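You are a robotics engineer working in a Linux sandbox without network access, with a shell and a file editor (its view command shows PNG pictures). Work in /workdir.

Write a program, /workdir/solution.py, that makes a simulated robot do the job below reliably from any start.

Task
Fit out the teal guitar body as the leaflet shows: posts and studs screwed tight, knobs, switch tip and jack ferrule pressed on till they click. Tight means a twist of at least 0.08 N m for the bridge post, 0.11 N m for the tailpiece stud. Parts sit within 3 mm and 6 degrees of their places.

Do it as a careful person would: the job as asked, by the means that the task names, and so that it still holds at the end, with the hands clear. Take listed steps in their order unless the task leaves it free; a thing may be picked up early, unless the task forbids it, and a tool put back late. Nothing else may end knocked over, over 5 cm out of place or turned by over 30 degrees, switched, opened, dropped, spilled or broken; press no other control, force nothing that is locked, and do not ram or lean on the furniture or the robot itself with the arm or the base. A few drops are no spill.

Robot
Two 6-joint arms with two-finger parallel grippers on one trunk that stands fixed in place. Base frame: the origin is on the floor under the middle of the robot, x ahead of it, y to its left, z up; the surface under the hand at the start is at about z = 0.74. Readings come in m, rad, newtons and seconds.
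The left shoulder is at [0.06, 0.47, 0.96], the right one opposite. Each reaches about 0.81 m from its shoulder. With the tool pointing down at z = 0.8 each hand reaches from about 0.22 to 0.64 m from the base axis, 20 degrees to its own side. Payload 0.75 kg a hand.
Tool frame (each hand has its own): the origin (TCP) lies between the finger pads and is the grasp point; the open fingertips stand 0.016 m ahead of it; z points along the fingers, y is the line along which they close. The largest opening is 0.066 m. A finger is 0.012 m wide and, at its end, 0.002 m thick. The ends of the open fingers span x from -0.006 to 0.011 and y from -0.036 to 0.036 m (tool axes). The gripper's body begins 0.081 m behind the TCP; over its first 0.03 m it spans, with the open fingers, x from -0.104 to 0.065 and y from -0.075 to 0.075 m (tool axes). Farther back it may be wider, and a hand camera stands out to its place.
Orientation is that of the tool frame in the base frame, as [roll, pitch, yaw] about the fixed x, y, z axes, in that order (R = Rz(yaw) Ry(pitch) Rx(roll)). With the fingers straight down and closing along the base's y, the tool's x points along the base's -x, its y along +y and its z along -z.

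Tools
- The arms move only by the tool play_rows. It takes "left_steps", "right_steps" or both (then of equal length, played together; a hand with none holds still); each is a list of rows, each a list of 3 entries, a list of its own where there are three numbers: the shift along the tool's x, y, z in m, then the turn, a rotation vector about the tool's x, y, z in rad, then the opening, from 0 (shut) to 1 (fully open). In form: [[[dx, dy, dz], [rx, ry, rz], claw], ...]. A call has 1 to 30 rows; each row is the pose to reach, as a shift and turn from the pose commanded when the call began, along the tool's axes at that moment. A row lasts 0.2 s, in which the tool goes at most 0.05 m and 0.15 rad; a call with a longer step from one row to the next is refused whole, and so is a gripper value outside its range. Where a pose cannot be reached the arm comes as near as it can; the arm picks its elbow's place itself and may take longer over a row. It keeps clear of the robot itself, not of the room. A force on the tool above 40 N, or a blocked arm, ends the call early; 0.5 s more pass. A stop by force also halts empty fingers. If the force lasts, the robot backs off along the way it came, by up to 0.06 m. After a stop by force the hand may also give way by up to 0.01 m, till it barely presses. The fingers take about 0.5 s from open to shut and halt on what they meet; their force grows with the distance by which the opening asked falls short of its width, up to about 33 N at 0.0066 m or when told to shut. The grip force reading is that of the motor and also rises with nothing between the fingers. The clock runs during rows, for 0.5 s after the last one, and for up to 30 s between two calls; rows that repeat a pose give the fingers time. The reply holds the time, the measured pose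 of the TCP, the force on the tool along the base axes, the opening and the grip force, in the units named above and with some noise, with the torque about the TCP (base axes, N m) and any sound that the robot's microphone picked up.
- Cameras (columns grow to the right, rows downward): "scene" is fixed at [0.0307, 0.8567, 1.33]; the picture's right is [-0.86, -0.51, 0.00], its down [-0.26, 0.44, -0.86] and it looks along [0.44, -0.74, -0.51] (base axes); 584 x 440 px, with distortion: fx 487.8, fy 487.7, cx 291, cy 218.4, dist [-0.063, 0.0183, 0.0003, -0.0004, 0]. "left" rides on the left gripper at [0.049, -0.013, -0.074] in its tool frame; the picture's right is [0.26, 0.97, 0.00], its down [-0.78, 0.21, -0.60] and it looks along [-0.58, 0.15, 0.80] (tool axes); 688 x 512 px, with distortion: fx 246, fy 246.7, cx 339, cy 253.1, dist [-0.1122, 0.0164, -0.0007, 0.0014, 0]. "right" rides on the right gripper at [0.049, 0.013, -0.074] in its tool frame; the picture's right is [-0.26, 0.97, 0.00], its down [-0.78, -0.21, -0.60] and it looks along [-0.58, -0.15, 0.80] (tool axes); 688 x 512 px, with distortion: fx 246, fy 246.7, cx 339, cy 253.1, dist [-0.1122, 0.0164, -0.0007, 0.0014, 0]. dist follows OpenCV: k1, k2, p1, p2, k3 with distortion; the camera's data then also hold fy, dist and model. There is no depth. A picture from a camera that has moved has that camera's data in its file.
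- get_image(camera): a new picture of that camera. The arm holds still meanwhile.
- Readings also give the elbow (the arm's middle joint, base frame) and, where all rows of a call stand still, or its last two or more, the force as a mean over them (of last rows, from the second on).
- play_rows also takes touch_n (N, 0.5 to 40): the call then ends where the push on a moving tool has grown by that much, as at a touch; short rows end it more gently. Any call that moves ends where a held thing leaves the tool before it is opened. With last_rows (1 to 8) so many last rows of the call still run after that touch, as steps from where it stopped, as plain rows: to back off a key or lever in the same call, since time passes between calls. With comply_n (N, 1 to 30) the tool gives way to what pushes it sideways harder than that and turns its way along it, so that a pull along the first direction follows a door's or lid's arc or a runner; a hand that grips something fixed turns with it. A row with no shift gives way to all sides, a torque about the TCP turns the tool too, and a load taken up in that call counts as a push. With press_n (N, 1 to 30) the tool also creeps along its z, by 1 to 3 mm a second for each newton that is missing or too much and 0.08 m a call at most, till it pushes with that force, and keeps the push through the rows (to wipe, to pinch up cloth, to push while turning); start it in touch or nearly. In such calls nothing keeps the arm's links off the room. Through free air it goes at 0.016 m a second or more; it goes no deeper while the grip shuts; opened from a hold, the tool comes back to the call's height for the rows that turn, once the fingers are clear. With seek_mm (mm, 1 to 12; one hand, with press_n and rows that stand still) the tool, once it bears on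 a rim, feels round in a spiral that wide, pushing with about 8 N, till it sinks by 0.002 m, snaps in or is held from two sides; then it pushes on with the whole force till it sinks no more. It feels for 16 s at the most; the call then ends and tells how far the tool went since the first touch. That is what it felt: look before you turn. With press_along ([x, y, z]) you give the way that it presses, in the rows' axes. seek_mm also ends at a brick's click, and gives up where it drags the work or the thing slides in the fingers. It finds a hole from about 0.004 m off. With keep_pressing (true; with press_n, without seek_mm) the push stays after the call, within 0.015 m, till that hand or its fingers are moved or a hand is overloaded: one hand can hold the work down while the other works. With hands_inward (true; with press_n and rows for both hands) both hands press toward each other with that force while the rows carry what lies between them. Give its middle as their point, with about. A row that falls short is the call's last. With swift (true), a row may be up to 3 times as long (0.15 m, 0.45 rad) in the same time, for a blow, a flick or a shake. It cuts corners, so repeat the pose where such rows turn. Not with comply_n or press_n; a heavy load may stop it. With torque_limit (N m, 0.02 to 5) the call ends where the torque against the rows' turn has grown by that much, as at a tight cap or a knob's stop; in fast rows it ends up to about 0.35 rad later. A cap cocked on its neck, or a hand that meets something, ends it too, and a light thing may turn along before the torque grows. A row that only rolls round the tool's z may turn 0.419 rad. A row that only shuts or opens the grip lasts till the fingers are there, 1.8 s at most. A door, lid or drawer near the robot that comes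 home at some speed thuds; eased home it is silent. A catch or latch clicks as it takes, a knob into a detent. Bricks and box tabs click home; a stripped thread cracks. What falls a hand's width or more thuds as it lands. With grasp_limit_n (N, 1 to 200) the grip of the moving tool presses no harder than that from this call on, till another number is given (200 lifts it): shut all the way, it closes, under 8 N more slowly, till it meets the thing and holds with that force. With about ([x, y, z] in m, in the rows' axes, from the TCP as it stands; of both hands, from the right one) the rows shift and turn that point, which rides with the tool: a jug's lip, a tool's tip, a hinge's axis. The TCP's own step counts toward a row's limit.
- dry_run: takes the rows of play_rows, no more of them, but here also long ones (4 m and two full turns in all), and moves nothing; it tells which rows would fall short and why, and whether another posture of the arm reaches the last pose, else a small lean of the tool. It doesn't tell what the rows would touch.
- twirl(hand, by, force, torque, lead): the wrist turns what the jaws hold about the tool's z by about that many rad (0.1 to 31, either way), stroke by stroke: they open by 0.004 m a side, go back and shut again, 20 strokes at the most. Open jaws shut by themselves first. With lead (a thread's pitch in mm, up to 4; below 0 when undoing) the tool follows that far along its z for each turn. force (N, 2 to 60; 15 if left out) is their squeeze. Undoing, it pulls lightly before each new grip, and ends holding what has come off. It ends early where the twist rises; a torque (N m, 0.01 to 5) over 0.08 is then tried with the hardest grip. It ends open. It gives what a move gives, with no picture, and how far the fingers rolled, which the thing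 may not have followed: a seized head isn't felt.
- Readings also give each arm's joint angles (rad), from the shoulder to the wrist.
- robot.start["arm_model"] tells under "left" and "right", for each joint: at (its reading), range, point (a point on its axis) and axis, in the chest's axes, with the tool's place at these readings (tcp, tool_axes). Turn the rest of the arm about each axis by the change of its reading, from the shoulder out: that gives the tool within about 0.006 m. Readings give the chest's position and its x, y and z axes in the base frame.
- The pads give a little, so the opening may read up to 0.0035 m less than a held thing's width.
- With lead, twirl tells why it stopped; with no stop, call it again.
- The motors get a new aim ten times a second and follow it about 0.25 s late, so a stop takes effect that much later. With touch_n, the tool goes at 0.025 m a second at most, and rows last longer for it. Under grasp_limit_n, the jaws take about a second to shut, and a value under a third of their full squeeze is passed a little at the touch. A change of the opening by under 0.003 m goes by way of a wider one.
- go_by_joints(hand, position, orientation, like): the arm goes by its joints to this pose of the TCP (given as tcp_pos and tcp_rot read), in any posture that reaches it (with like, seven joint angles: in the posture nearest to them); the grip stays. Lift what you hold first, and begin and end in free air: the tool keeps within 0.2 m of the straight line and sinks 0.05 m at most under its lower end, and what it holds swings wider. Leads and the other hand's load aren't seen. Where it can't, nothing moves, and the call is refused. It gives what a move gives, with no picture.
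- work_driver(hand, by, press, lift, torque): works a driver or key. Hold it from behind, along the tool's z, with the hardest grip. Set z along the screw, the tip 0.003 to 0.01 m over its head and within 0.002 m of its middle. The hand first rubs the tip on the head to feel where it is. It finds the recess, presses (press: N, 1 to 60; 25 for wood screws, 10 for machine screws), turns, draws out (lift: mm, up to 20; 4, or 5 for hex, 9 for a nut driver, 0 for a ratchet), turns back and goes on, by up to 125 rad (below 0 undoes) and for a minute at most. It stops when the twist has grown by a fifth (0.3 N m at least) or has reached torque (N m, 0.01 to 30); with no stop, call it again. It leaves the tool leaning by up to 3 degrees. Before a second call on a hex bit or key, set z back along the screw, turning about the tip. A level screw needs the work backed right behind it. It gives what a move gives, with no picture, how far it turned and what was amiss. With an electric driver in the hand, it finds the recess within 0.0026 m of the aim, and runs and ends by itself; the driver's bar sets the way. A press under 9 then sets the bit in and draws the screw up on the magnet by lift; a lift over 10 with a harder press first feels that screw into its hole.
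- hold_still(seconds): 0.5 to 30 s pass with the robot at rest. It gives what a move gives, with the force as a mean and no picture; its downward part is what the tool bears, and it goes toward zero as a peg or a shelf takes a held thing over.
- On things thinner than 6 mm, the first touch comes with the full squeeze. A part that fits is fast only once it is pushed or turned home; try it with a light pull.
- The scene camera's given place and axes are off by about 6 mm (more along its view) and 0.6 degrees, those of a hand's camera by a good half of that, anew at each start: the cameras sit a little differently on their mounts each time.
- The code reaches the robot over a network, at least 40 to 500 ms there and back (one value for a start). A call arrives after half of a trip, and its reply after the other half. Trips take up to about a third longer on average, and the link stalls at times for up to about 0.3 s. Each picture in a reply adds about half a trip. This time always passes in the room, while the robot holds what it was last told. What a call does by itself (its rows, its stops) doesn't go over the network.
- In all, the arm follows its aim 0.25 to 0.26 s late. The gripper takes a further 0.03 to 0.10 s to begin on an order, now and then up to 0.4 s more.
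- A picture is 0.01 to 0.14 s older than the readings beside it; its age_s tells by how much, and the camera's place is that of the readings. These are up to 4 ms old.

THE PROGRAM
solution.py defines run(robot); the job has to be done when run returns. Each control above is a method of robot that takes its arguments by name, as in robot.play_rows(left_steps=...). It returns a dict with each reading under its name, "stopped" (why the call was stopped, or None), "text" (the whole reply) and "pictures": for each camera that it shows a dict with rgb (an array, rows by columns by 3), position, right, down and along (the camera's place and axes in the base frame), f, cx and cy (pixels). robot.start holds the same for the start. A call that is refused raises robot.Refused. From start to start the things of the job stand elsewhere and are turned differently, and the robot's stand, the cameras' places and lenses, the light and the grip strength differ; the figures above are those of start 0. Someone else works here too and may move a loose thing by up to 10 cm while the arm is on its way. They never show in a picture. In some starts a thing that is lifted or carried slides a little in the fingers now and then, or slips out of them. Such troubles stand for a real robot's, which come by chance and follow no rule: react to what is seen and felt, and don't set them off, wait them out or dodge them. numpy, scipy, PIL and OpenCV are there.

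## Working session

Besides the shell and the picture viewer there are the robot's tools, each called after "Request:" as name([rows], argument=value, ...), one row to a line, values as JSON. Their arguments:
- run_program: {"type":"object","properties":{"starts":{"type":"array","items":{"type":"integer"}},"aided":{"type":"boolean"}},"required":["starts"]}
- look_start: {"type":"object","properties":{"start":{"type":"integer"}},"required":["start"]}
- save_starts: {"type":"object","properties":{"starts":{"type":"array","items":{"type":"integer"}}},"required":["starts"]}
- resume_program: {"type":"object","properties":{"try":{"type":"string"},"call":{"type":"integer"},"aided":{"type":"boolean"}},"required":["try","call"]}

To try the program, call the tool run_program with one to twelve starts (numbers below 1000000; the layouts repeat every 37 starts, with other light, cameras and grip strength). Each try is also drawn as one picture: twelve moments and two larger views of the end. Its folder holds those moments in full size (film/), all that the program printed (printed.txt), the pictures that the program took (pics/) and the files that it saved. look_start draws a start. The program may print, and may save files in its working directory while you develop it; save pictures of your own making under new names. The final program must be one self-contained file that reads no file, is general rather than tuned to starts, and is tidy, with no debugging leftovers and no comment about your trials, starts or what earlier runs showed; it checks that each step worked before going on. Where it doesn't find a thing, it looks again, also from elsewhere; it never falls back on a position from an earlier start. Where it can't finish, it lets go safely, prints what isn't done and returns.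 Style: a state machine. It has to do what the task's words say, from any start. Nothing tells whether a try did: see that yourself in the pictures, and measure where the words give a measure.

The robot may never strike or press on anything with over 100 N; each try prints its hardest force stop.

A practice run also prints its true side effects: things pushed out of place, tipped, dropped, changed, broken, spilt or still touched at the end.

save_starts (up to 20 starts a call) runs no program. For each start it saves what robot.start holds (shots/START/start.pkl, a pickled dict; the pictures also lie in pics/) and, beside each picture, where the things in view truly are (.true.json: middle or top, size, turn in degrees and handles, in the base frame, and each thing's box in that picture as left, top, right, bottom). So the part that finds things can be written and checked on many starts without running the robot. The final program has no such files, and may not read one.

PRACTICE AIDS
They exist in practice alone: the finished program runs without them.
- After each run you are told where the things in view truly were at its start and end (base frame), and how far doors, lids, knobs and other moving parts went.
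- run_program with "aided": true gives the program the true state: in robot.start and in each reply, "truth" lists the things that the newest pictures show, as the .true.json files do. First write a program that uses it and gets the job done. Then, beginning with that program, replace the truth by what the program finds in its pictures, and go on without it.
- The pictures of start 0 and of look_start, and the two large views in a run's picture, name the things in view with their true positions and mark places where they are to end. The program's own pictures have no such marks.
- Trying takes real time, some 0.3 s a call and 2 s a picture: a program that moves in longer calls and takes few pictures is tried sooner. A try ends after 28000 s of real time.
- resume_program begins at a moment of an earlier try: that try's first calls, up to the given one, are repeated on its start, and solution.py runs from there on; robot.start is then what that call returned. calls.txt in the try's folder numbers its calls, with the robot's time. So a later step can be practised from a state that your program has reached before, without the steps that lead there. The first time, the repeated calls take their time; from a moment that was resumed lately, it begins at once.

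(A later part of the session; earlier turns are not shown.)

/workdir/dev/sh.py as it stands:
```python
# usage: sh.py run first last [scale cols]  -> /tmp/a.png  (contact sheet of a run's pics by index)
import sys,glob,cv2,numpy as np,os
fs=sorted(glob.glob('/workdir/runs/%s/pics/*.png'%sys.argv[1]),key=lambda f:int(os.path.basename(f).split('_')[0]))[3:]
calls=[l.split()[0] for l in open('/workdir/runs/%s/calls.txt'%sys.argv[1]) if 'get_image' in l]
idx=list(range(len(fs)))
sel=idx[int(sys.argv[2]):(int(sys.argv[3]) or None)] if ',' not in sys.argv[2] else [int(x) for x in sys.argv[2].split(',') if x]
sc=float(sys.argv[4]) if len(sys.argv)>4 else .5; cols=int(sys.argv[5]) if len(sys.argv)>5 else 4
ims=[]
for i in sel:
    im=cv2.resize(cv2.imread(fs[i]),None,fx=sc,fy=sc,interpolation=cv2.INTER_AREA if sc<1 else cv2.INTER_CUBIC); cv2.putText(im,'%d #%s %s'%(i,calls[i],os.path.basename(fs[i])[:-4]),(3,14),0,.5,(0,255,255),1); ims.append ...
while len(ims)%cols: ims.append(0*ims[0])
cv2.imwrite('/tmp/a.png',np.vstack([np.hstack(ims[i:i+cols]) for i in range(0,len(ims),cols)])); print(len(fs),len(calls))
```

View /tmp/a.png

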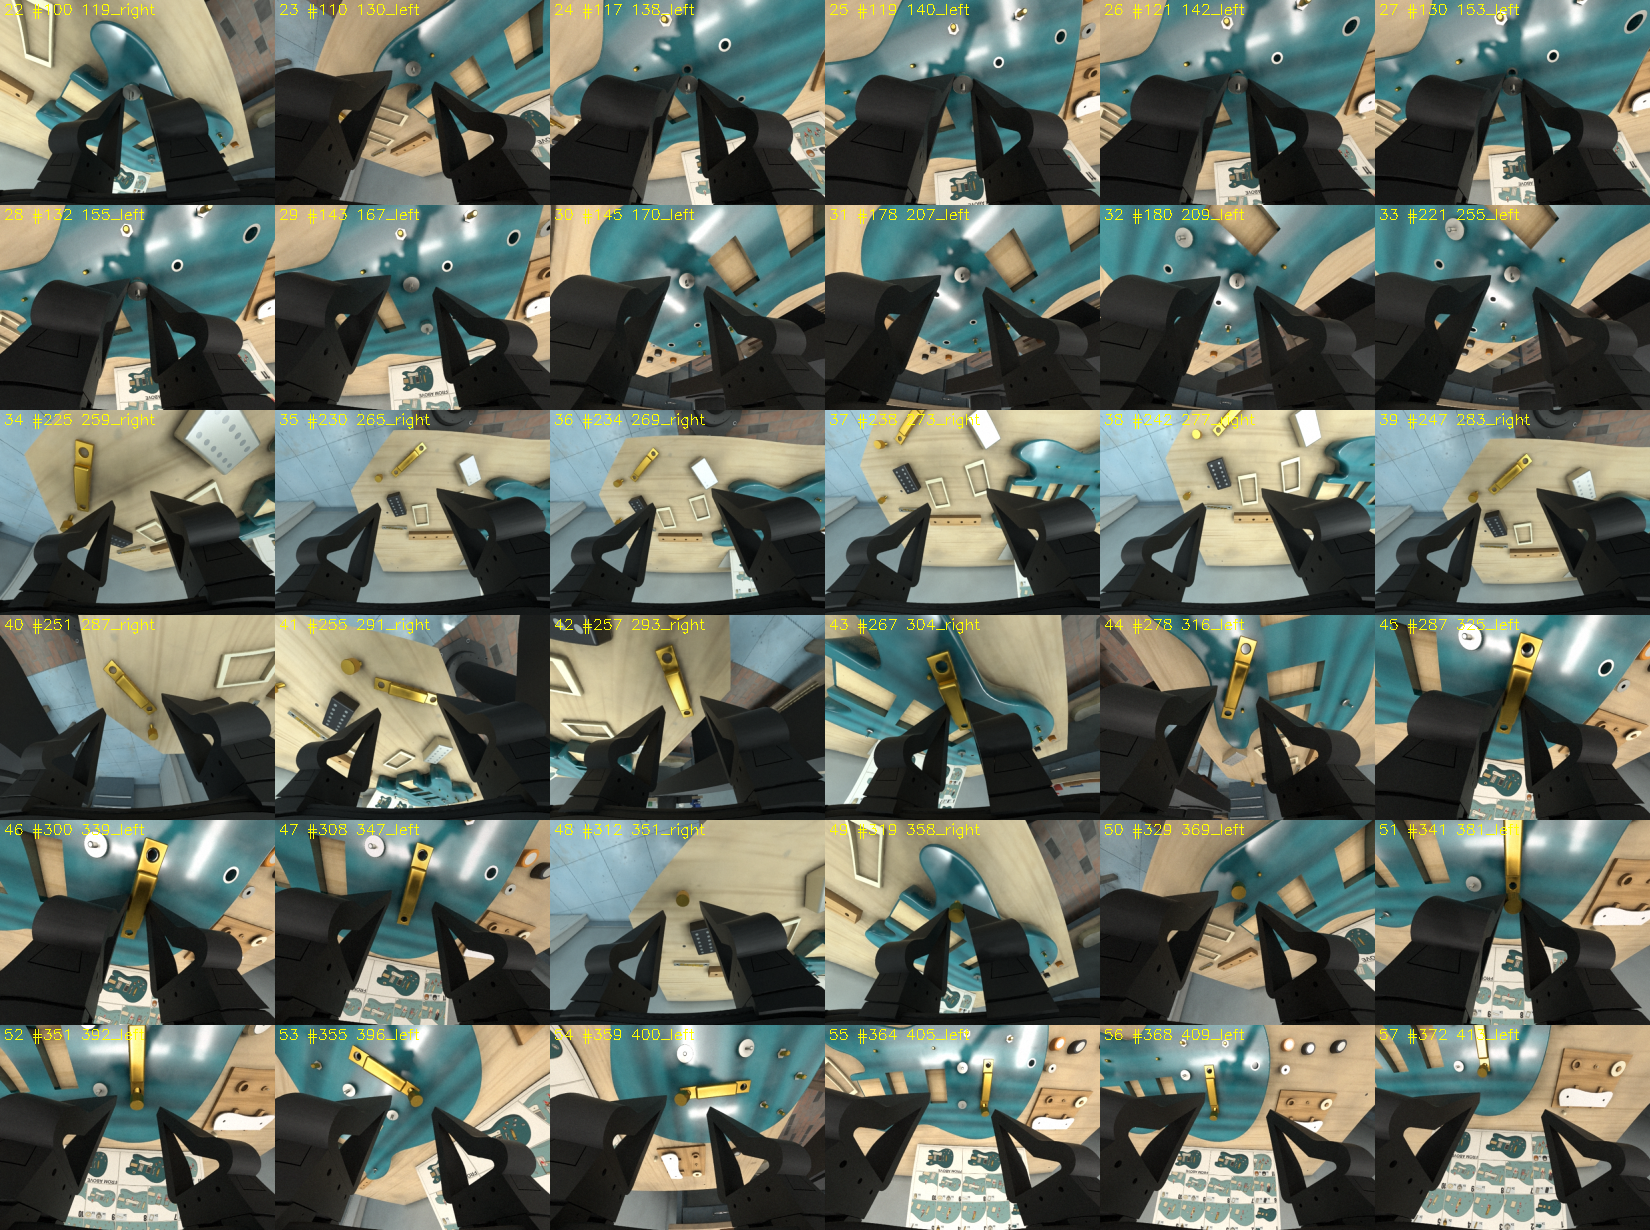

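```bash
cd /workdir/dev; python3 sh.py 038_start200 51,52,53,54 1.2 2; cp /tmp/a.png /tmp/b.png; python3 sh.py 038_start200 58 106 0.4 6
```

```text
230 230
230 230
```

View /tmp/b.png

```text
read_image /tmp/b.png failed: ret.returncode=1, ret.stderr=b'convert: the picture is 5504x1024 pixels; each side may be at most 4096\n'
```

View /tmp/a.png

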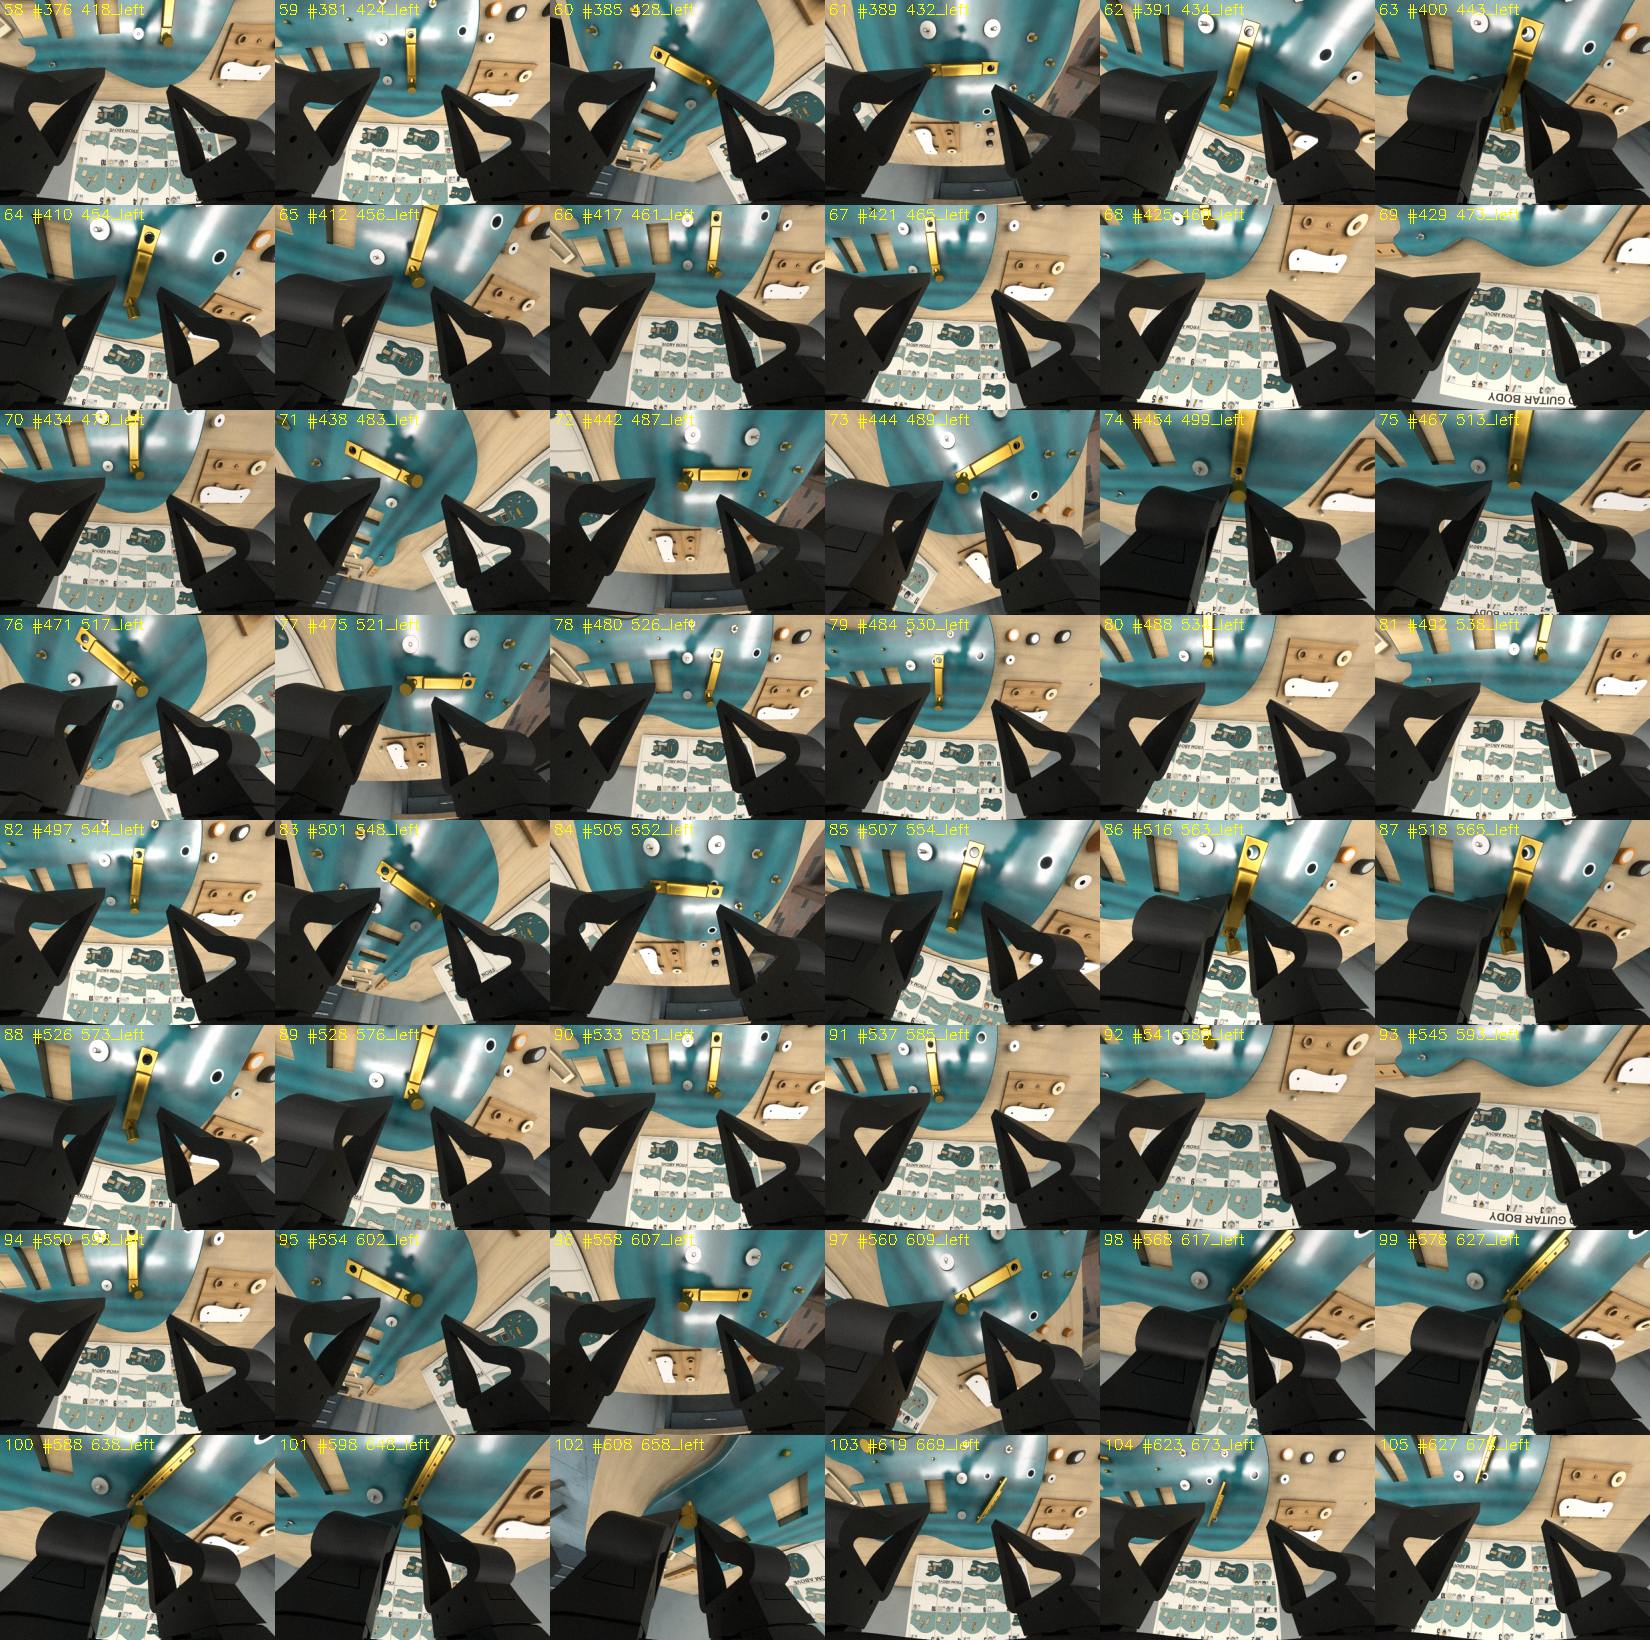

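```bash
cd /workdir/dev; cat > z.py <<'E'
import sys,glob,cv2,numpy as np,os
fs=sorted(glob.glob('/workdir/runs/%s/pics/*.png'%sys.argv[1]),key=lambda f:int(os.path.basename(f).split('_')[0]))[3:]
ims=[]
for i in map(int,sys.argv[2].split(',')):
    im=cv2.resize(cv2.imread(fs[i])[100:260,250:430],None,fx=2.5,fy=2.5,interpolation=cv2.INTER_CUBIC); cv2.putText(im,str(i),(3,14),0,.5,(0,255,255),1); ims.append(im)
while len(ims)%4: ims.append(0*ims[0])
cv2.imwrite('/tmp/b.png',np.vstack([np.hstack(ims[i:i+4]) for i in range(0,len(ims),4)]))
E
python3 z.py 038_start200 51,52,53,54,74,75,76,77; sed -n '330,352p;454,468p' ../runs/038_start200/calls.txt | tr '\n' ';'
python3 - <<'E'
import cv2,numpy as np,glob
ims=[]
for s in (34,35,36,301,402,503,604,705,806):
    f=sorted(glob.glob(f'/workdir/runs/038_start{s}/film/*.png'))[-1]
    im=cv2.imread(f); h,w=im.shape[:2]
    im=cv2.resize(im[int(h*.36):int(h*.86),int(w*.25):int(w*.8)],(600,410),interpolation=cv2.INTER_CUBIC); cv2.putText(im,str(s),(3,18),0,.7,(0,255,255),2); ims.append(im)
cv2.imwrite('/tmp/c.png',np.vstack([np.hstack(ims[i:i+3]) for i in range(0,9,3)]))
E
cat ../runs/038_start{34,35,36,301,402,503,604,705,806}/printed.txt; cat src/d_parts.py | sed -n 1,342p | grep -n -i "stud\|thread" 
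```

```text
330 664.5 s play_rows;331 665.6 s play_rows;332 666.6 s play_rows;333 667.5 s play_rows;334 668.4 s play_rows;335 670.2 s play_rows;336 672.3 s play_rows;337 673.2 s play_rows;338 675.0 s play_rows;339 676.4 s play_rows;340 680.2 s play_rows;341 680.5 s get_image;342 681.9 s play_rows;343 682.8 s play_rows;344 685.0 s play_rows;345 687.1 s play_rows;346 689.3 s play_rows;347 690.2 s play_rows;348 691.3 s play_rows;349 693.1 s play_rows;350 694.2 s play_rows;351 694.4 s get_image;352 695.9 s play_rows;454 894.8 s get_image;455 896.3 s play_rows;456 897.2 s play_rows;457 899.3 s play_rows;458 901.7 s play_rows;459 904.6 s play_rows;460 906.8 s play_rows;461 909.3 s play_rows;462 912.5 s play_rows;463 913.4 s play_rows;464 914.5 s play_rows;465 916.3 s play_rows;466 917.2 s play_rows;467 917.4 s get_image;468 919.0 s play_rows;116:def stud_shape():
168:STUD = Kind("tailpiece stud", stud_shape(), 31, 0, [Grip((0, 0, 20), 17)], 0.75, yellow=GOLDEN,
197:class Thread:
198:    """The height (mm) of a screw's base where the thread begins, the twist (N m) that is tight, and how to turn it."""
213:    thread: Thread = None
219:        return self.blur + (self.thread.start - self.home if self.thread else 5 * (self.fixing is Fixing.PRESSED))
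233:    *(Step(POST, at, 0, -11.2, Fixing.SCREWED, Thread(-6, 0.08, Grip((0, 0, 14.2), 20))) for at in POST_HOLES),
234:    Step(TAILPIECE, np.mean(STUD_HOLES, 0), 0, 0, Fixing.LAID, blur=2),
235:    *(Step(STUD, at, 4.6, -11.8, Fixing.SCREWED, Thread(-4, 0.11, Grip((0, 0, 26.5), 17))) for at in STUD_HOLES),
```

View /tmp/b.png

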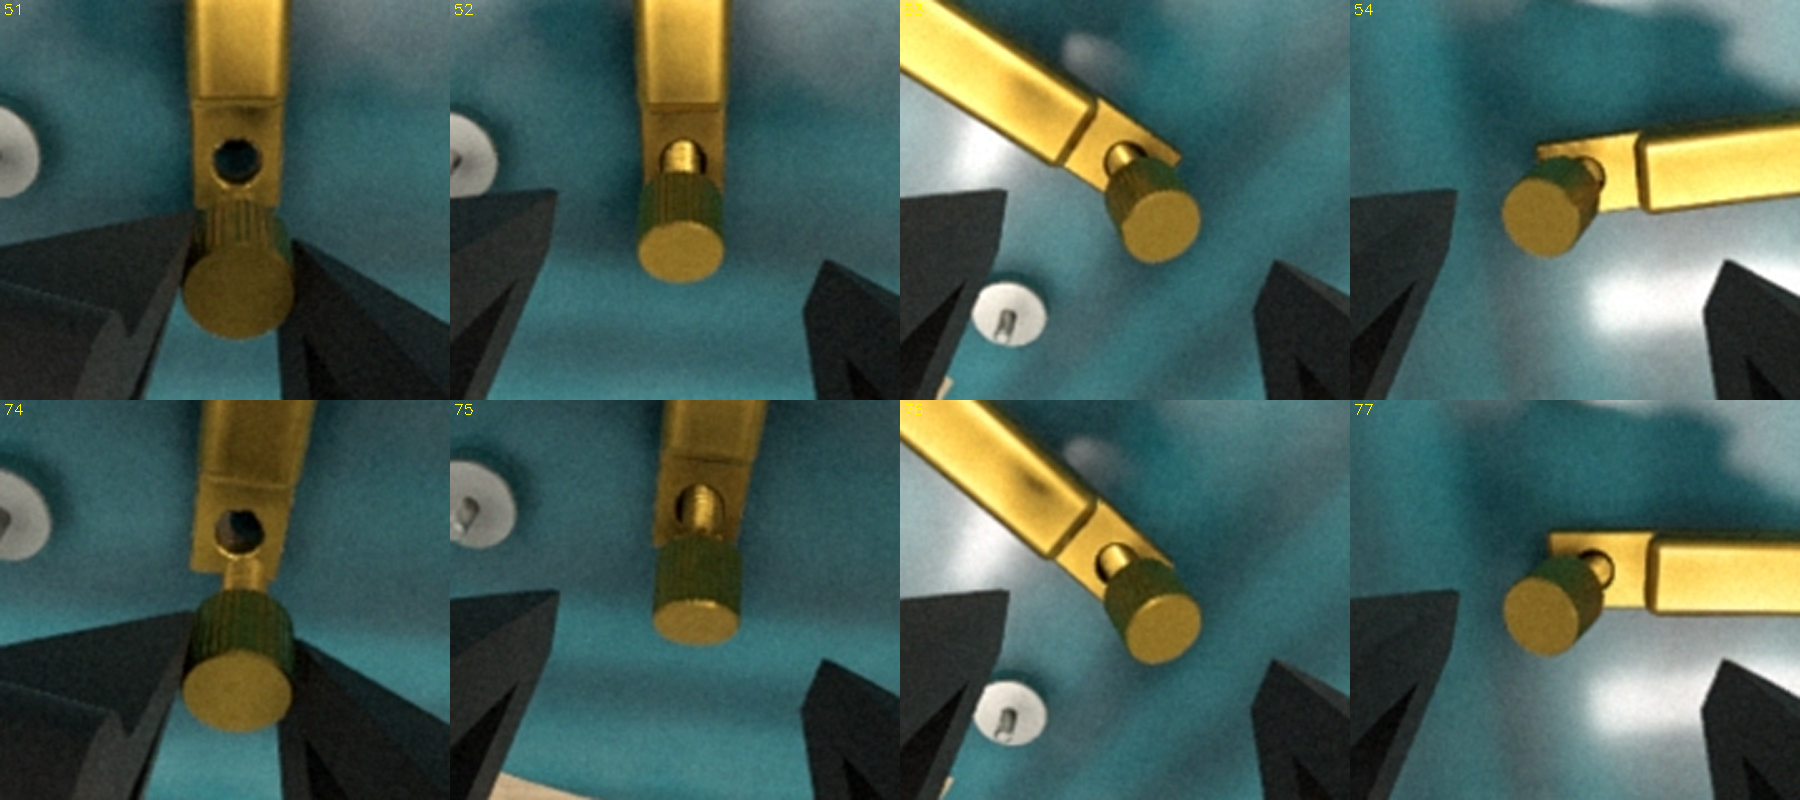

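View /tmp/c.png

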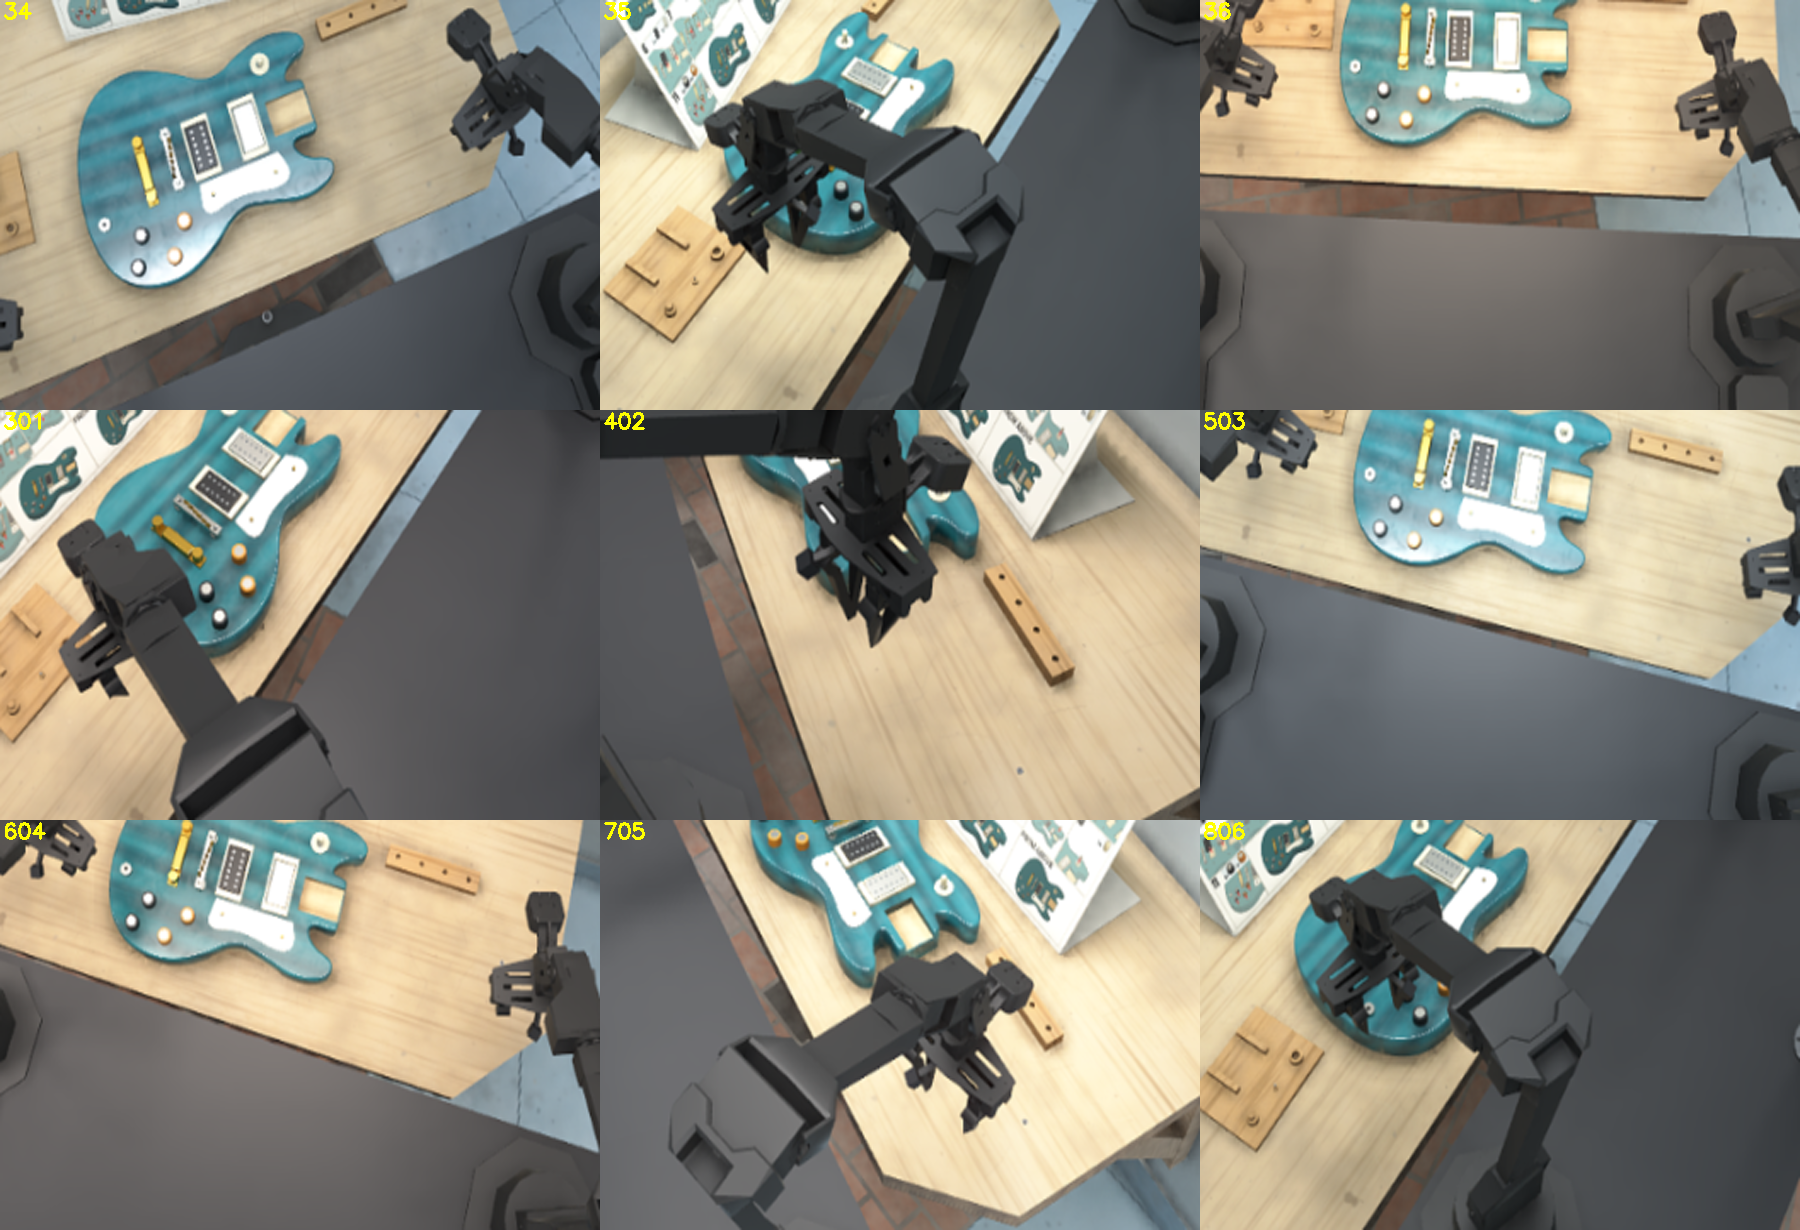

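```bash
cd /workdir/dev; sed -n 108,124p src/d_parts.py; sed -n 194,342p src/d_parts.py
```

```text
    return shape.cone(7.6, (14.2, 15.3), weights=(0, 0, 1))


def post_shape():
    shape = Shape().cone(3.8, (0, 11.5), weights=(0.2, 0.5, 0)).cone(9.6, (11.5, 18.6), weights=(0.2, 0.3, 1))
    return shape.cone(2.2, (18.6, 29.1), weights=(0, 0.7, 0.7))


def stud_shape():
    shape = Shape().cone(3.9, (0, 16.6), weights=(0.5, 1, 0))
    return shape.cone(8.4, (16.6, 30.7), weights=(1, 1, 0)).circle(8.2, 30.8)


def ferrule_shape():
    shape = Shape().cone(6, (0, 11.3), weights=(0.2, 0.3, 0))
    return shape.cone(9.6, (11.3, 20), weights=(0.2, 0.3, 1)).circle(2.9, 20, change=DARKER)



@dataclass
class Thread:
    """The height (mm) of a screw's base where the thread begins, the twist (N m) that is tight, and how to turn it."""
    start: float
    torque: float
    grip: Grip
    pitch: float = 1.25


@dataclass(eq=False)
class Step:
    """A part's place on the body, and the heights (mm) of its base where it meets its seat and when it is home."""
    kind: Kind
    at: tuple
    entry: float
    home: float
    fixing: Fixing
    thread: Thread = None
    blur: float = 2.7       # how many mm too high it may look when it is home

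    @property
    def leeway(self):
        """How many mm over its home a part may seem to stand that is in its seat but not fast yet."""
        return self.blur + (self.thread.start - self.home if self.thread else 5 * (self.fixing is Fixing.PRESSED))

    def seat(self, height=None):
        return frame(np.array([*self.at, self.home if height is None else height]) * MM)

    def standing(self, pose):
        """How many mm over its home the part stands at a pose in the body's frame; infinite if it is off its seat."""
        kind = self.kind
        x, y, z = (apply(pose, kind.middle) - apply(self.seat(), kind.middle)) / MM
        turn = abs(wrapped(yaw_of(pose), kind.period)) if kind.period else 0
        return z if np.hypot(x, y) < 2.6 and tilt_of(pose) < 0.1 and turn < 0.06 and z > -4 else np.inf


LEAFLET = [
    *(Step(POST, at, 0, -11.2, Fixing.SCREWED, Thread(-6, 0.08, Grip((0, 0, 14.2), 20))) for at in POST_HOLES),
    Step(TAILPIECE, np.mean(STUD_HOLES, 0), 0, 0, Fixing.LAID, blur=2),
    *(Step(STUD, at, 4.6, -11.8, Fixing.SCREWED, Thread(-4, 0.11, Grip((0, 0, 26.5), 17))) for at in STUD_HOLES),
    Step(BRIDGE, np.mean(POST_HOLES, 0), 17.6, 6.7, Fixing.GUIDED, blur=1.7),
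    Step(BLACK_PICKUP, CAVITIES[0], 0, -15, Fixing.GUIDED),
    Step(SILVER_PICKUP, CAVITIES[1], 0, -15, Fixing.GUIDED),
    *(Step(RING, at, 9.5, 0, Fixing.GUIDED, blur=2) for at in CAVITIES),
    Step(GUARD, np.mean(GUARD_PINS, 0), 5.9, 0, Fixing.GUIDED, blur=0.8),
    Step(FERRULE, JACK_HOLE, 0, -11.5, Fixing.PRESSED),
    Step(WASHER, SWITCH, 3.9, 0, Fixing.GUIDED, blur=1.8),
    Step(TIP, SWITCH, 14.5, 5.7, Fixing.PRESSED),
    *(Step(TONE_KNOB, at, 11.5, 2.3, Fixing.PRESSED) for at in TONE_POTS),
    *(Step(VOLUME_KNOB, at, 11.5, 2.3, Fixing.PRESSED) for at in VOLUME_POTS),
]


# ---------------------------------------------------------------- spotting parts

class Patch:
    """A level rectangle of the room as a raster whose cells are a whole number of mm wide."""

    def __init__(self, low, high, coarseness=1):
        self.low, self.coarseness, self.cell = np.array(low, float), coarseness, coarseness * MM
        self.size = tuple(cv2.getOptimalDFTSize(round(n)) for n in (np.array(high) - low) / self.cell)

    def spectrum(self, shots, height):
        """The transform of the edges on which the shots agree at a height, as complex numbers of doubled direction."""
        fine = np.moveaxis(np.indices(np.multiply(self.size, self.coarseness)), 0, -1) - (self.coarseness - 1) / 2
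        points = np.dstack([self.low + fine * MM, np.full(fine.shape[:2], height)]).astype(np.float32)
        total, weights = 0, 3.0
        for shot in shots:
            pixels, sight = shot.project(points), shot.camera[:3, 3] - points
            seen = cv2.erode(shot.shows(pixels).astype(np.uint8), np.ones((3, 3)))
            weight = seen * (sight[..., 2] / (sight ** 2).sum(2)) ** 4
            image = cv2.GaussianBlur(sample(shot.image, pixels), (0, 0), 0.7)
            edges = ((cv2.Sobel(image, -1, 0, 1) / 8 + 1j * cv2.Sobel(image, -1, 1, 0) / 8) ** 2).sum(2)
            total = total + weight * edges / (abs(edges) + cv2.GaussianBlur(abs(edges), (0, 0), 2) + 4.0 ** 2)
            weights = weights + weight
        edges = (total / weights).reshape(self.size[0], self.coarseness, self.size[1], -1).mean((1, 3))
        return fft2((edges - 0.8 * gaussian_filter(edges, 4)).astype(np.complex64))

    def matches(self, spectra, points, tangents, weights, span):
        """For each turn of some edges, as seen from above, the map of how well they match."""
        for yaw in np.arange(0, span + 1e-6, 2.5 * self.cell / norm(points[:, :2], axis=1).max()):
            cells = (points @ rot_z(yaw).T / self.cell).round().astype(int)
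            normals = (tangents[:, 1] - 1j * tangents[:, 0]) * np.exp(1j * yaw)
            template = np.zeros(self.size, np.complex64)
            np.add.at(template, (cells[:, 0], cells[:, 1]), weights * normals ** 2 / (abs(normals) + 1e-9))
            template /= np.maximum(abs(template), self.cell)
            yield yaw, ifft2(spectra * fft2(template / abs(template).sum() ** 0.6).conj()).real

    def peaks(self, scores, count):
        """The cells and places of the highest peaks of a map."""
        cells = np.argwhere((scores == cv2.dilate(scores, np.ones((13, 13)))) & (scores > 0.1))
        cells = sorted(map(tuple, cells), key=lambda cell: -scores[cell])[:count]
        return [(cell, self.low + np.array(cell) * self.cell) for cell in cells]


def spot_upright(shots, patch, kind, floor):
    """The likeliest poses of parts of a kind that stand upright on a floor."""
    table = kind.shape.edges(UP)
    weights = table[:, 9] * (abs(table[:, 2] / MM - kind.face) < 0.6)
    spectrum = patch.spectrum(shots, floor + kind.face * MM)
    best, yaws = np.zeros(patch.size, np.float32), np.zeros(patch.size)
    for yaw, scores in patch.matches(spectrum, table[:, :3], table[:, 3:6], weights, kind.period):
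        yaws[scores > best], best = yaw, np.maximum(best, scores)
    return [frame((*place, floor), rot_z(yaws[cell])) for cell, place in patch.peaks(best, 4 if kind.period else 8)]


def spot_fallen(shots, kind, relief):
    """Likely poses of a part that may lie anyhow, best first. Its looks from all sides are matched to each shot."""
    coarseness = int(1 + kind.radius / 0.035)
    views = [(shot, Patch(shot.camera[:2, 3] - (0.09, 0.12), shot.camera[:2, 3] + (0.15, 0.12), coarseness), level)
             for shot in shots for level in np.linspace(TABLE, FACE, 3) + kind.height / 2]
    spectra, guesses = np.array([patch.spectrum([shot], level) for shot, patch, level in views]), []
    for attitude in kind.attitudes():
        table = kind.shape.evened().edges(kind.middle + attitude[2])
        points, tangents = (table[:, :3] - kind.middle) @ attitude.T, table[:, 3:6] @ attitude.T
        best, yaws = np.zeros(spectra.shape, np.float32), np.zeros(spectra.shape, np.float32)
        for yaw, scores in views[0][1].matches(spectra, points, tangents, table[:, 9], 2 * np.pi):
            yaws[scores > best], best = yaw, np.maximum(best, scores)
        for (shot, patch, level), scores, turns in zip(views, best, yaws):
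            for cell, place in patch.peaks(scores, 2):
                sight = (shot.camera[:3, 3] - (*place, level)) / norm(shot.camera[:3, 3] - (*place, level))
                axes = rot(np.cross(UP, sight)) @ rot_z(turns[cell]) @ attitude
                pose = frame((*place, level), axes) @ frame(-kind.middle)
                shifts = np.arange(-16, 17, 2)[:, None] * MM * sight
                lowest = np.argmax(relief.buries(apply(pose, kind.filling) + shifts[:, None]) < 0.05)
                if lowest:
                    guesses.append((scores[cell], shifted(pose, shifts[lowest])))
    return [pose for _, pose in sorted(guesses, key=lambda guess: -guess[0])]


def colours_at(shots, points):
    """The colours of some points in the shots that show them, and one grey in case that none does."""
    colours = [sample(shot.image, pixels)[shot.shows(pixels)] for shot in shots for pixels in [shot.project(points)]]
    return np.concatenate([*colours, [(128, 0, 0)]]) + (1, 0, 0)


def colour_misfit(shots, kind, pose):
    """How far the colour at a pose lies outside the ranges of a kind, even with the places left out that glare."""
    outer = kind.filling[norm(kind.filling[:, :2], axis=1) > (0 if kind.period else 0.7 * kind.radius)]
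    colours = colours_at(shots, apply(pose, outer))
    dull = colours[colours[:, 0] <= max(215, np.percentile(colours[:, 0], 15))]
    beside = np.median(colours_at(shots, pose[:3, 3] + around(kind.radius + 15 * MM))[:, 0])
    light, _, yellow = np.array([np.median(some, axis=0) for some in (colours, dull)]).T
    return min(sum(abs(value - np.clip(value, *limits))
                   for value, limits in ((light / beside, kind.light), (yellow / light, kind.yellow))))
```

```bash
cd /workdir/dev; cat src/f_bench.py; cat off.py; cat ../runs/038_start200/pics/392_left.json
```

```text
# ---------------------------------------------------------------- what is known of the bench

@dataclass(eq=False)
class Part:
    kind: Kind
    pose: np.ndarray
    step: Step = None       # set once the part is in its seat
    fast: bool = False      # whether it is home there
    sure: bool = False      # whether its loose pose was made out from several sides
    faint: bool = False     # whether it may be a mere pattern; so it is till the fingers have felt it

    @property
    def middle(self):
        return apply(self.pose, self.kind.middle)

    @property
    def top(self):
        return np.concatenate(self.solids())[:, 2].max()

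    def solids(self):
        return list(self.kind.shape.solids(self.pose))


def tidied(kind, pose):
    """An almost upright pose made level; a lying round part turned so that its y is level."""
    if tilt_of(pose) < 0.1:
        return frame(apply(pose, kind.middle) - kind.middle, rot_z(yaw_of(pose)))
    if kind.period:
        return pose
    return frame(pose[:3, 3], rot_z(np.arctan2(pose[1, 2], pose[0, 2])) @ rot_y(tilt_of(pose)))


def right_way_up(shots, kind, fit):
    """A post's wheel looks the same from both ends, so its fit is tried the other way up as well."""
    if kind is not POST:
        return fit
    wheel = kind.waists[0][0] * MM * UP
    straight, flipped = (search_shape(shots, kind.shape.evened(), pose, looseness(1.2, 4), 1, 6, apply(pose, wheel))
                         for pose in (fit.pose, fit.pose @ twisted(np.eye(4), np.eye(6)[4] * np.pi, wheel)))
    return flipped if flipped.support > max(0.5, straight.support + 0.03) else fit


class Bench:
    """The body, the parts and the fixtures, as the cameras have found them."""

    # The kinds that are laid out on each side. Those of a group look alike.
    SIDES = {"left": ([GUARD], [WASHER], [VOLUME_KNOB, TONE_KNOB, FERRULE], [TIP]),
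             "right": ([RACK], [RING], [BRIDGE, TAILPIECE], [BLACK_PICKUP, SILVER_PICKUP], [POST, STUD])}
    WRONG_COLOUR = 0.15

    def __init__(self, robot):
        self.readings = dict(robot.start)
        self.calibration = Calibration(frame((0.47, 0.08, FACE), rot_z(-np.pi / 2)))
        self.arms = [Arm(robot, self.readings, self.calibration, name) for name in self.SIDES]
        self.parts, self.decoys, self.leaflet = [], [], None
        self.fixtures = []      # convex clouds of points
        self.leads = {}         # for each kind, where to look first for a part that is missing

    @property
    def body(self):
        return self.calibration.body()

    def missing(self, kind):
        return max(1, sum(step.kind is kind for step in LEAFLET)) - sum(part.kind is kind for part in self.parts)

    def floors(self, points):
        """The height of the table or of the body's face under some points."""
        return np.where(depth_in_body(apply(inverse(self.body), points)) > 0, FACE, TABLE)

    def reach(self, point):
        """The nearer arm, and a pose that points at a point as steeply as that arm can."""
        arm = min(self.arms, key=lambda each: norm(point - each.linkage.shoulder))
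        beyond = norm((point - arm.linkage.shoulder)[:2]) - 0.574
        return arm, arm.over(point, lean=0.85 * max(0, beyond) / (arm.linkage.HAND + FINGERTIP))

    def solids(self, but=None):
        return [solid for part in self.parts if part is not but for solid in part.solids()]

    def relief(self, but=None):
        relief = Relief()
        relief.fill(apply(self.body, BODY.rim * MM), FACE)
        for pocket in POCKETS:
            relief.fill(apply(self.body, np.c_[pocket, np.zeros(4)] * MM), FACE - POCKET_DEPTH * MM)
        for solid in [*BODY.solids(self.body), *self.fixtures, *self.solids(but)]:
            relief.add(solid)
        return relief

    def add_leaflet(self, shots):
        self.leaflet = stand = find_leaflet(shots, self.body)
        self.fixtures.append(apply(stand, np.array(list(product((0, 150), (-214, 214), [3]))) * MM))
        for up in range(0, 300, 15):
            strip = [on_leaflet(*corner) - (5 * MM, 0, 0) for corner in product((-217, 217), (up, up + 15))]
            self.fixtures.append(apply(stand, np.array(strip)))

    def learn(self, arm, fit):
        """Improves the calibration by a fit of the body. All that was placed by means of the old one moves along."""
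        old, new = copy(self.calibration), self.calibration
        new.learn(arm, arm.read(), inverse(arm.pose) @ fit.pose, fit.information)

        def drift(point):
            if self.floors(point[None])[0] == FACE:
                return new.body() @ inverse(old.body())
            seer = self.arms[int(point[1] < 0)]
            tool = seer.over(np.array([min(point[0], 0.56), point[1], 0.9]))
            change = new.true_pose(seer, tool) @ inverse(old.true_pose(seer, tool))
            return twisted(np.eye(4), np.r_[(apply(change, point) - point)[:2], 0, 0, 0, yaw_of(change)], point)

        for part in self.parts + self.decoys:
            part.pose = drift(part.middle) @ part.pose
        self.fixtures = [apply(drift(solid.mean(0)), solid) for solid in self.fixtures]

    def find_body(self, arm):
        """Finds the body with an arm whose errors are not known yet."""
        fit = search_body(arm.look(), self.body, arm.pose[:3, 3])
        if fit.support > 0.7:
            self.learn(arm, fit)
        return fit.support > 0.7

    def look(self, arm, reaches=(4, 2.5, 1.5, 1.5)):
        """Takes a shot, and improves the calibration by what it shows of the body, which may have been nudged."""
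        shot, pivot = arm.look(), arm.pose[:3, 3]
        clear = shot.without([solid for solid in self.solids() if solid[:, 2].max() > FACE])
        prior = np.linalg.inv(25 * self.calibration.doubt(arm, arm.read()))
        fit = fit_shape([clear], BODY, self.body, prior, reaches, pivot)
        if fit.support < 0.65 and fit.length > 200:
            moved = search_shape([clear], BODY, self.body, looseness((5, 5, 0.3), (0.1, 0.1, 1.5)), 0.75, 20)
            if moved.support < 0.5:
                moved = search_body(clear, self.body, pivot)
            if moved.support > max(0.7, fit.support + 0.2) and moved.length > 200:
                self.calibration.loosen_body(5 * MM + apart(moved.pose, self.body))
                fit = fit_shape([clear], BODY, moved.pose, prior, reaches, pivot)
        if fit.support > 0.65 and fit.length > 200:
            self.learn(arm, fit)
            shot.camera = arm.pose @ arm.mount
        return shot

    def doubt(self, shots, kind, pose, relief):
        """What speaks against a part at a pose: a wrong colour, and something else in its room."""
        buried, misfit = relief.buries(apply(pose, kind.filling) + 2 * MM * UP), colour_misfit(shots, kind, pose)
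        return 2 * misfit + 50 * max(0, misfit - self.WRONG_COLOUR) + 2 * buried + 8 * buried ** 2

    def unexplained(self, shots, fixtures):
        """The shots without what is known already."""
        known = [*apply(self.body, np.array(BODY.walls)), *BODY.solids(self.body), *self.solids(), *fixtures]
        return [shot.without(known, 1) for shot in shots]

    def gather(self, shots, patch, kinds):
        """Adds the parts of some kinds that clearly stand where such parts are laid out; notes the next best leads."""
        relief, sightings = self.relief(), []
        rough, fine = looseness((3, 3, 1), (0.3, 0.3, 3)), looseness((1, 1, 0.3), (0.1, 0.1, 0.5))
        for kind in kinds:
            rest = self.unexplained(shots, self.fixtures if kind.shelf == TABLE else [])
            for guess in spot_upright(rest, patch, kind, kind.shelf) + spot_upright(shots, patch, kind, kind.shelf):
                pose = fit_shape(shots, kind.shape, guess, rough, (3, 2, 1.5)).pose
                fits = [fit_shape([shot], kind.shape, pose, fine, (3, 2, 1.5)) for shot in shots]
                support = sum(fit.support * fit.length for fit in fits) / max(80, sum(fit.length for fit in fits))
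                sightings.append((support / kind.support - self.doubt(shots, kind, pose, relief), kind, pose))
        for merit, kind, pose in sorted(sightings, key=lambda sighting: -sighting[0]):
            part = Part(kind, tidied(kind, pose))
            if any(apart(part.pose, other.pose) < 15 * MM for other in self.parts):
                continue
            if merit > 0.68 and self.missing(kind):
                self.parts.append(part)
            else:
                self.leads.setdefault(kind, part.middle[:2])

    def ruled_out(self, kind, pose):
        """Whether the fingers have shut on nothing at this very pose, or twice round about."""
        near = [(distance, decoy.pose[:3, 2] @ pose[:3, 2]) for decoy in self.decoys if decoy.kind is kind
                for distance in [norm(decoy.middle - apply(pose, kind.middle))] if distance < kind.radius]
        return len(near) > 1 or any(distance < 4 * MM and alike > 0.9 for distance, alike in near)

    def sunk(self, point):
        """Whether a point lies deep in the table, or deep in the body where that has no hollow."""
        place = apply(inverse(self.body), point)
        hollow = any((np.clip(place, each.min(0), each.max(0)) == place)[:2].all() for each in BODY.hollows)
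        return self.floors(point[None])[0] - point[2] > 7 * MM and not hollow

    def oddness(self, kind, pose, relief):
        """What makes a pose unlikely: it is tilted, sunk, on top of something, or among the leaflet's drawings."""
        middle = apply(pose, kind.middle)[None]
        perched = relief.buries(middle + UP * (self.floors(middle) + MM - middle[0, 2]))
        behind, aside, _ = apply(inverse(self.leaflet), middle[0]) / MM
        tilt = min(tilt_of(pose), 0.9 if kind.waists else np.pi)
        return 0.2 * tilt + 1.2 * max(perched, self.sunk(pose[:3, 3]), behind > -25 and abs(aside) < 260)

    def weigh(self, shots, kind, guesses, evidence):
        """The credible fits of a part that may lie anyhow, best first. None may live on the edges of known things."""
        relief, shape, rest, fits = self.relief(), kind.shape.evened(), self.unexplained(shots, self.fixtures), []
        for guess in guesses:
            fit = fit_shape(shots, shape, guess, looseness((4, 4, 6), 10), (8, 5, 3, 2, 1.5), apply(guess, kind.middle))
            doubt = self.doubt(shots, kind, fit.pose, relief) + self.oddness(kind, fit.pose, relief)
            if fit.support > 0.39 + 0.07 * doubt and fit.evidence > evidence + 2 * doubt:
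                own = fit_shape(rest, shape, fit.pose, looseness(0.01, 0.01), (1.5,))
                borrowed = own.length > 0.2 * fit.length and own.support < 0.6 * fit.support
                if not borrowed and not self.ruled_out(kind, fit.pose):
                    fits.append((fit.evidence / (2 + doubt), fit))
        return [fit for _, fit in sorted(fits, key=lambda pair: -pair[0])]

    def suspects(self, shots, spot, kind, evidence):
        """Fits of a part that may lie anywhere round a spot, even on other things."""
        guesses, relief, patch = [], self.relief(), Patch(spot - 0.18, spot + 0.18)
        for some in (self.unexplained(shots, self.fixtures), shots):
            guesses += spot_fallen(some, kind, relief)[:70]
            guesses += [pose for floor in {TABLE, FACE, kind.shelf} for pose in spot_upright(some, patch, kind, floor)]
        return self.weigh(shots, kind, guesses, evidence)

    def confirm(self, shot, part):
        """Corrects a loose part's pose by a close shot; tells whether it is there. A flat sight can't tell heights."""
        kind, lying, sight = part.kind, tilt_of(part.pose) > 0.1, shot.camera[:3, 3] - part.middle
        prior = looseness((3, 3, 1), 1.5) if lying else looseness((3, 3, (sight[2] / norm(sight)) ** 2), (0.3, 0.3, 2))
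        shape = kind.shape.evened() if lying else kind.shape
        fit = search_shape([shot], shape, part.pose, prior, 0.85 * kind.support, 20, part.middle)
        there = (fit.support > 0.5 * kind.support if part.sure else
                 fit.support > 0.75 * kind.support and colour_misfit([shot], kind, fit.pose) < self.WRONG_COLOUR)
        if there:
            part.pose = tidied(kind, fit.pose)
        return there

    def examine(self, shots, part):
        """The fit of a part where it should sit, unless there is a clearly better one round about."""
        kind, others = part.kind, [solid for solid in self.solids(but=part) if solid[:, 2].max() > part.top + 3 * MM]
        shape = kind.shape.above((FACE - part.pose[2, 3]) / MM - 0.5)
        shots = [shot.without(others, 1) for shot in shots]
        seated = search_shape(shots, shape, part.pose, looseness((0.6, 0.6, 1), 0.7), kind.support, 4, part.middle)
        best = search_shape(shots, shape, part.pose, looseness((2.5, 2.5, 4), 6), kind.support, 25, part.middle)
        return right_way_up(shots, kind, best if best.support > seated.support + 0.1 else seated)

    def gauge(self, shots, step):
        """How many mm over its home a screw stands. Its bushing holds it upright, so only the height is left free."""
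        kind, seat, fits = step.kind, self.body @ step.seat(), []
        for height in range(-2, 9, 2):
            shape, pose = kind.shape.above(step.entry - step.home - height - 0.5), shifted(seat, height * MM * UP)
            fits.append(fit_shape(shots, shape, pose, looseness((0.02, 0.02, 2), 0.02), (3, 2, 1.5, 1.5)))
        return (max(fits, key=lambda fit: fit.support).pose - seat)[2, 3] / MM


# offline helpers: job_at(run, call), shots(run, calls)
import io, zlib, time
from v import *
import common
class Up(pickle.Unpickler):
    def persistent_load(s, p): return {'k': lambda v: KINDS[v], 's': lambda v: LEAFLET[v], 'r': lambda v: None, 'n': lambda v: None, 'c': lambda v: getattr(common, v)}[p[0]](p[1])
def job_at(run, call):
    S = pickle.load(open(glob.glob('/workdir/runs/' + run)[0] + '/snaps.pkl', 'rb')); n = max(k for k in S if k <= call)
    j = Up(io.BytesIO(zlib.decompress(S[n][1]))).load(); b = j.bench
    if not hasattr(b, 'leads'):
        b.leads = {}; q = b.fixtures[-21]; d = q[2] - q[0]; b.leaflet = frame((q[0] + q[1]) / 2, rot_z(np.arctan2(d[1], d[0])))
    return j
_c = {}
def shots(run, a, b):
    if run not in _c: _c.clear(); _c[run] = shots_of(run)
    L, out = _c[run]
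    return [shot_at(out, n) for n in sorted(out) if a < n <= b and out[n][2]]
def truths(run, a, b, name):
    L, out = _c[run]; name = {'amber knob': 'volume knob', 'black knob': 'tone knob', 'bridge': 'guitar bridge', 'silver pickup': 'neck pickup', 'black pickup': 'bridge pickup', 'pickguard': 'white pickguard'}.get(name, name); T = {}
    for l in L:
        if a < l['n'] <= b:
            for t in l['reply'].get('truth') or []:
                if t['name'] == name: T[tuple(np.round(t['centre'], 2))] = t
    return list(T.values())
{"position": [0.4456, 0.2277, 0.9168], "right": [-0.0544, 0.9952, -0.082], "down": [0.7598, 0.0945, 0.6433], "along": [0.6479, -0.0273, -0.7612], "f": 246.0, "cx": 339.0, "cy": 253.1, "fy": 246.7, "dist": [-0.1122, 0.0164, -0.0007, 0.0014, 0], "model": "radial", "age_s": 0.073}
```

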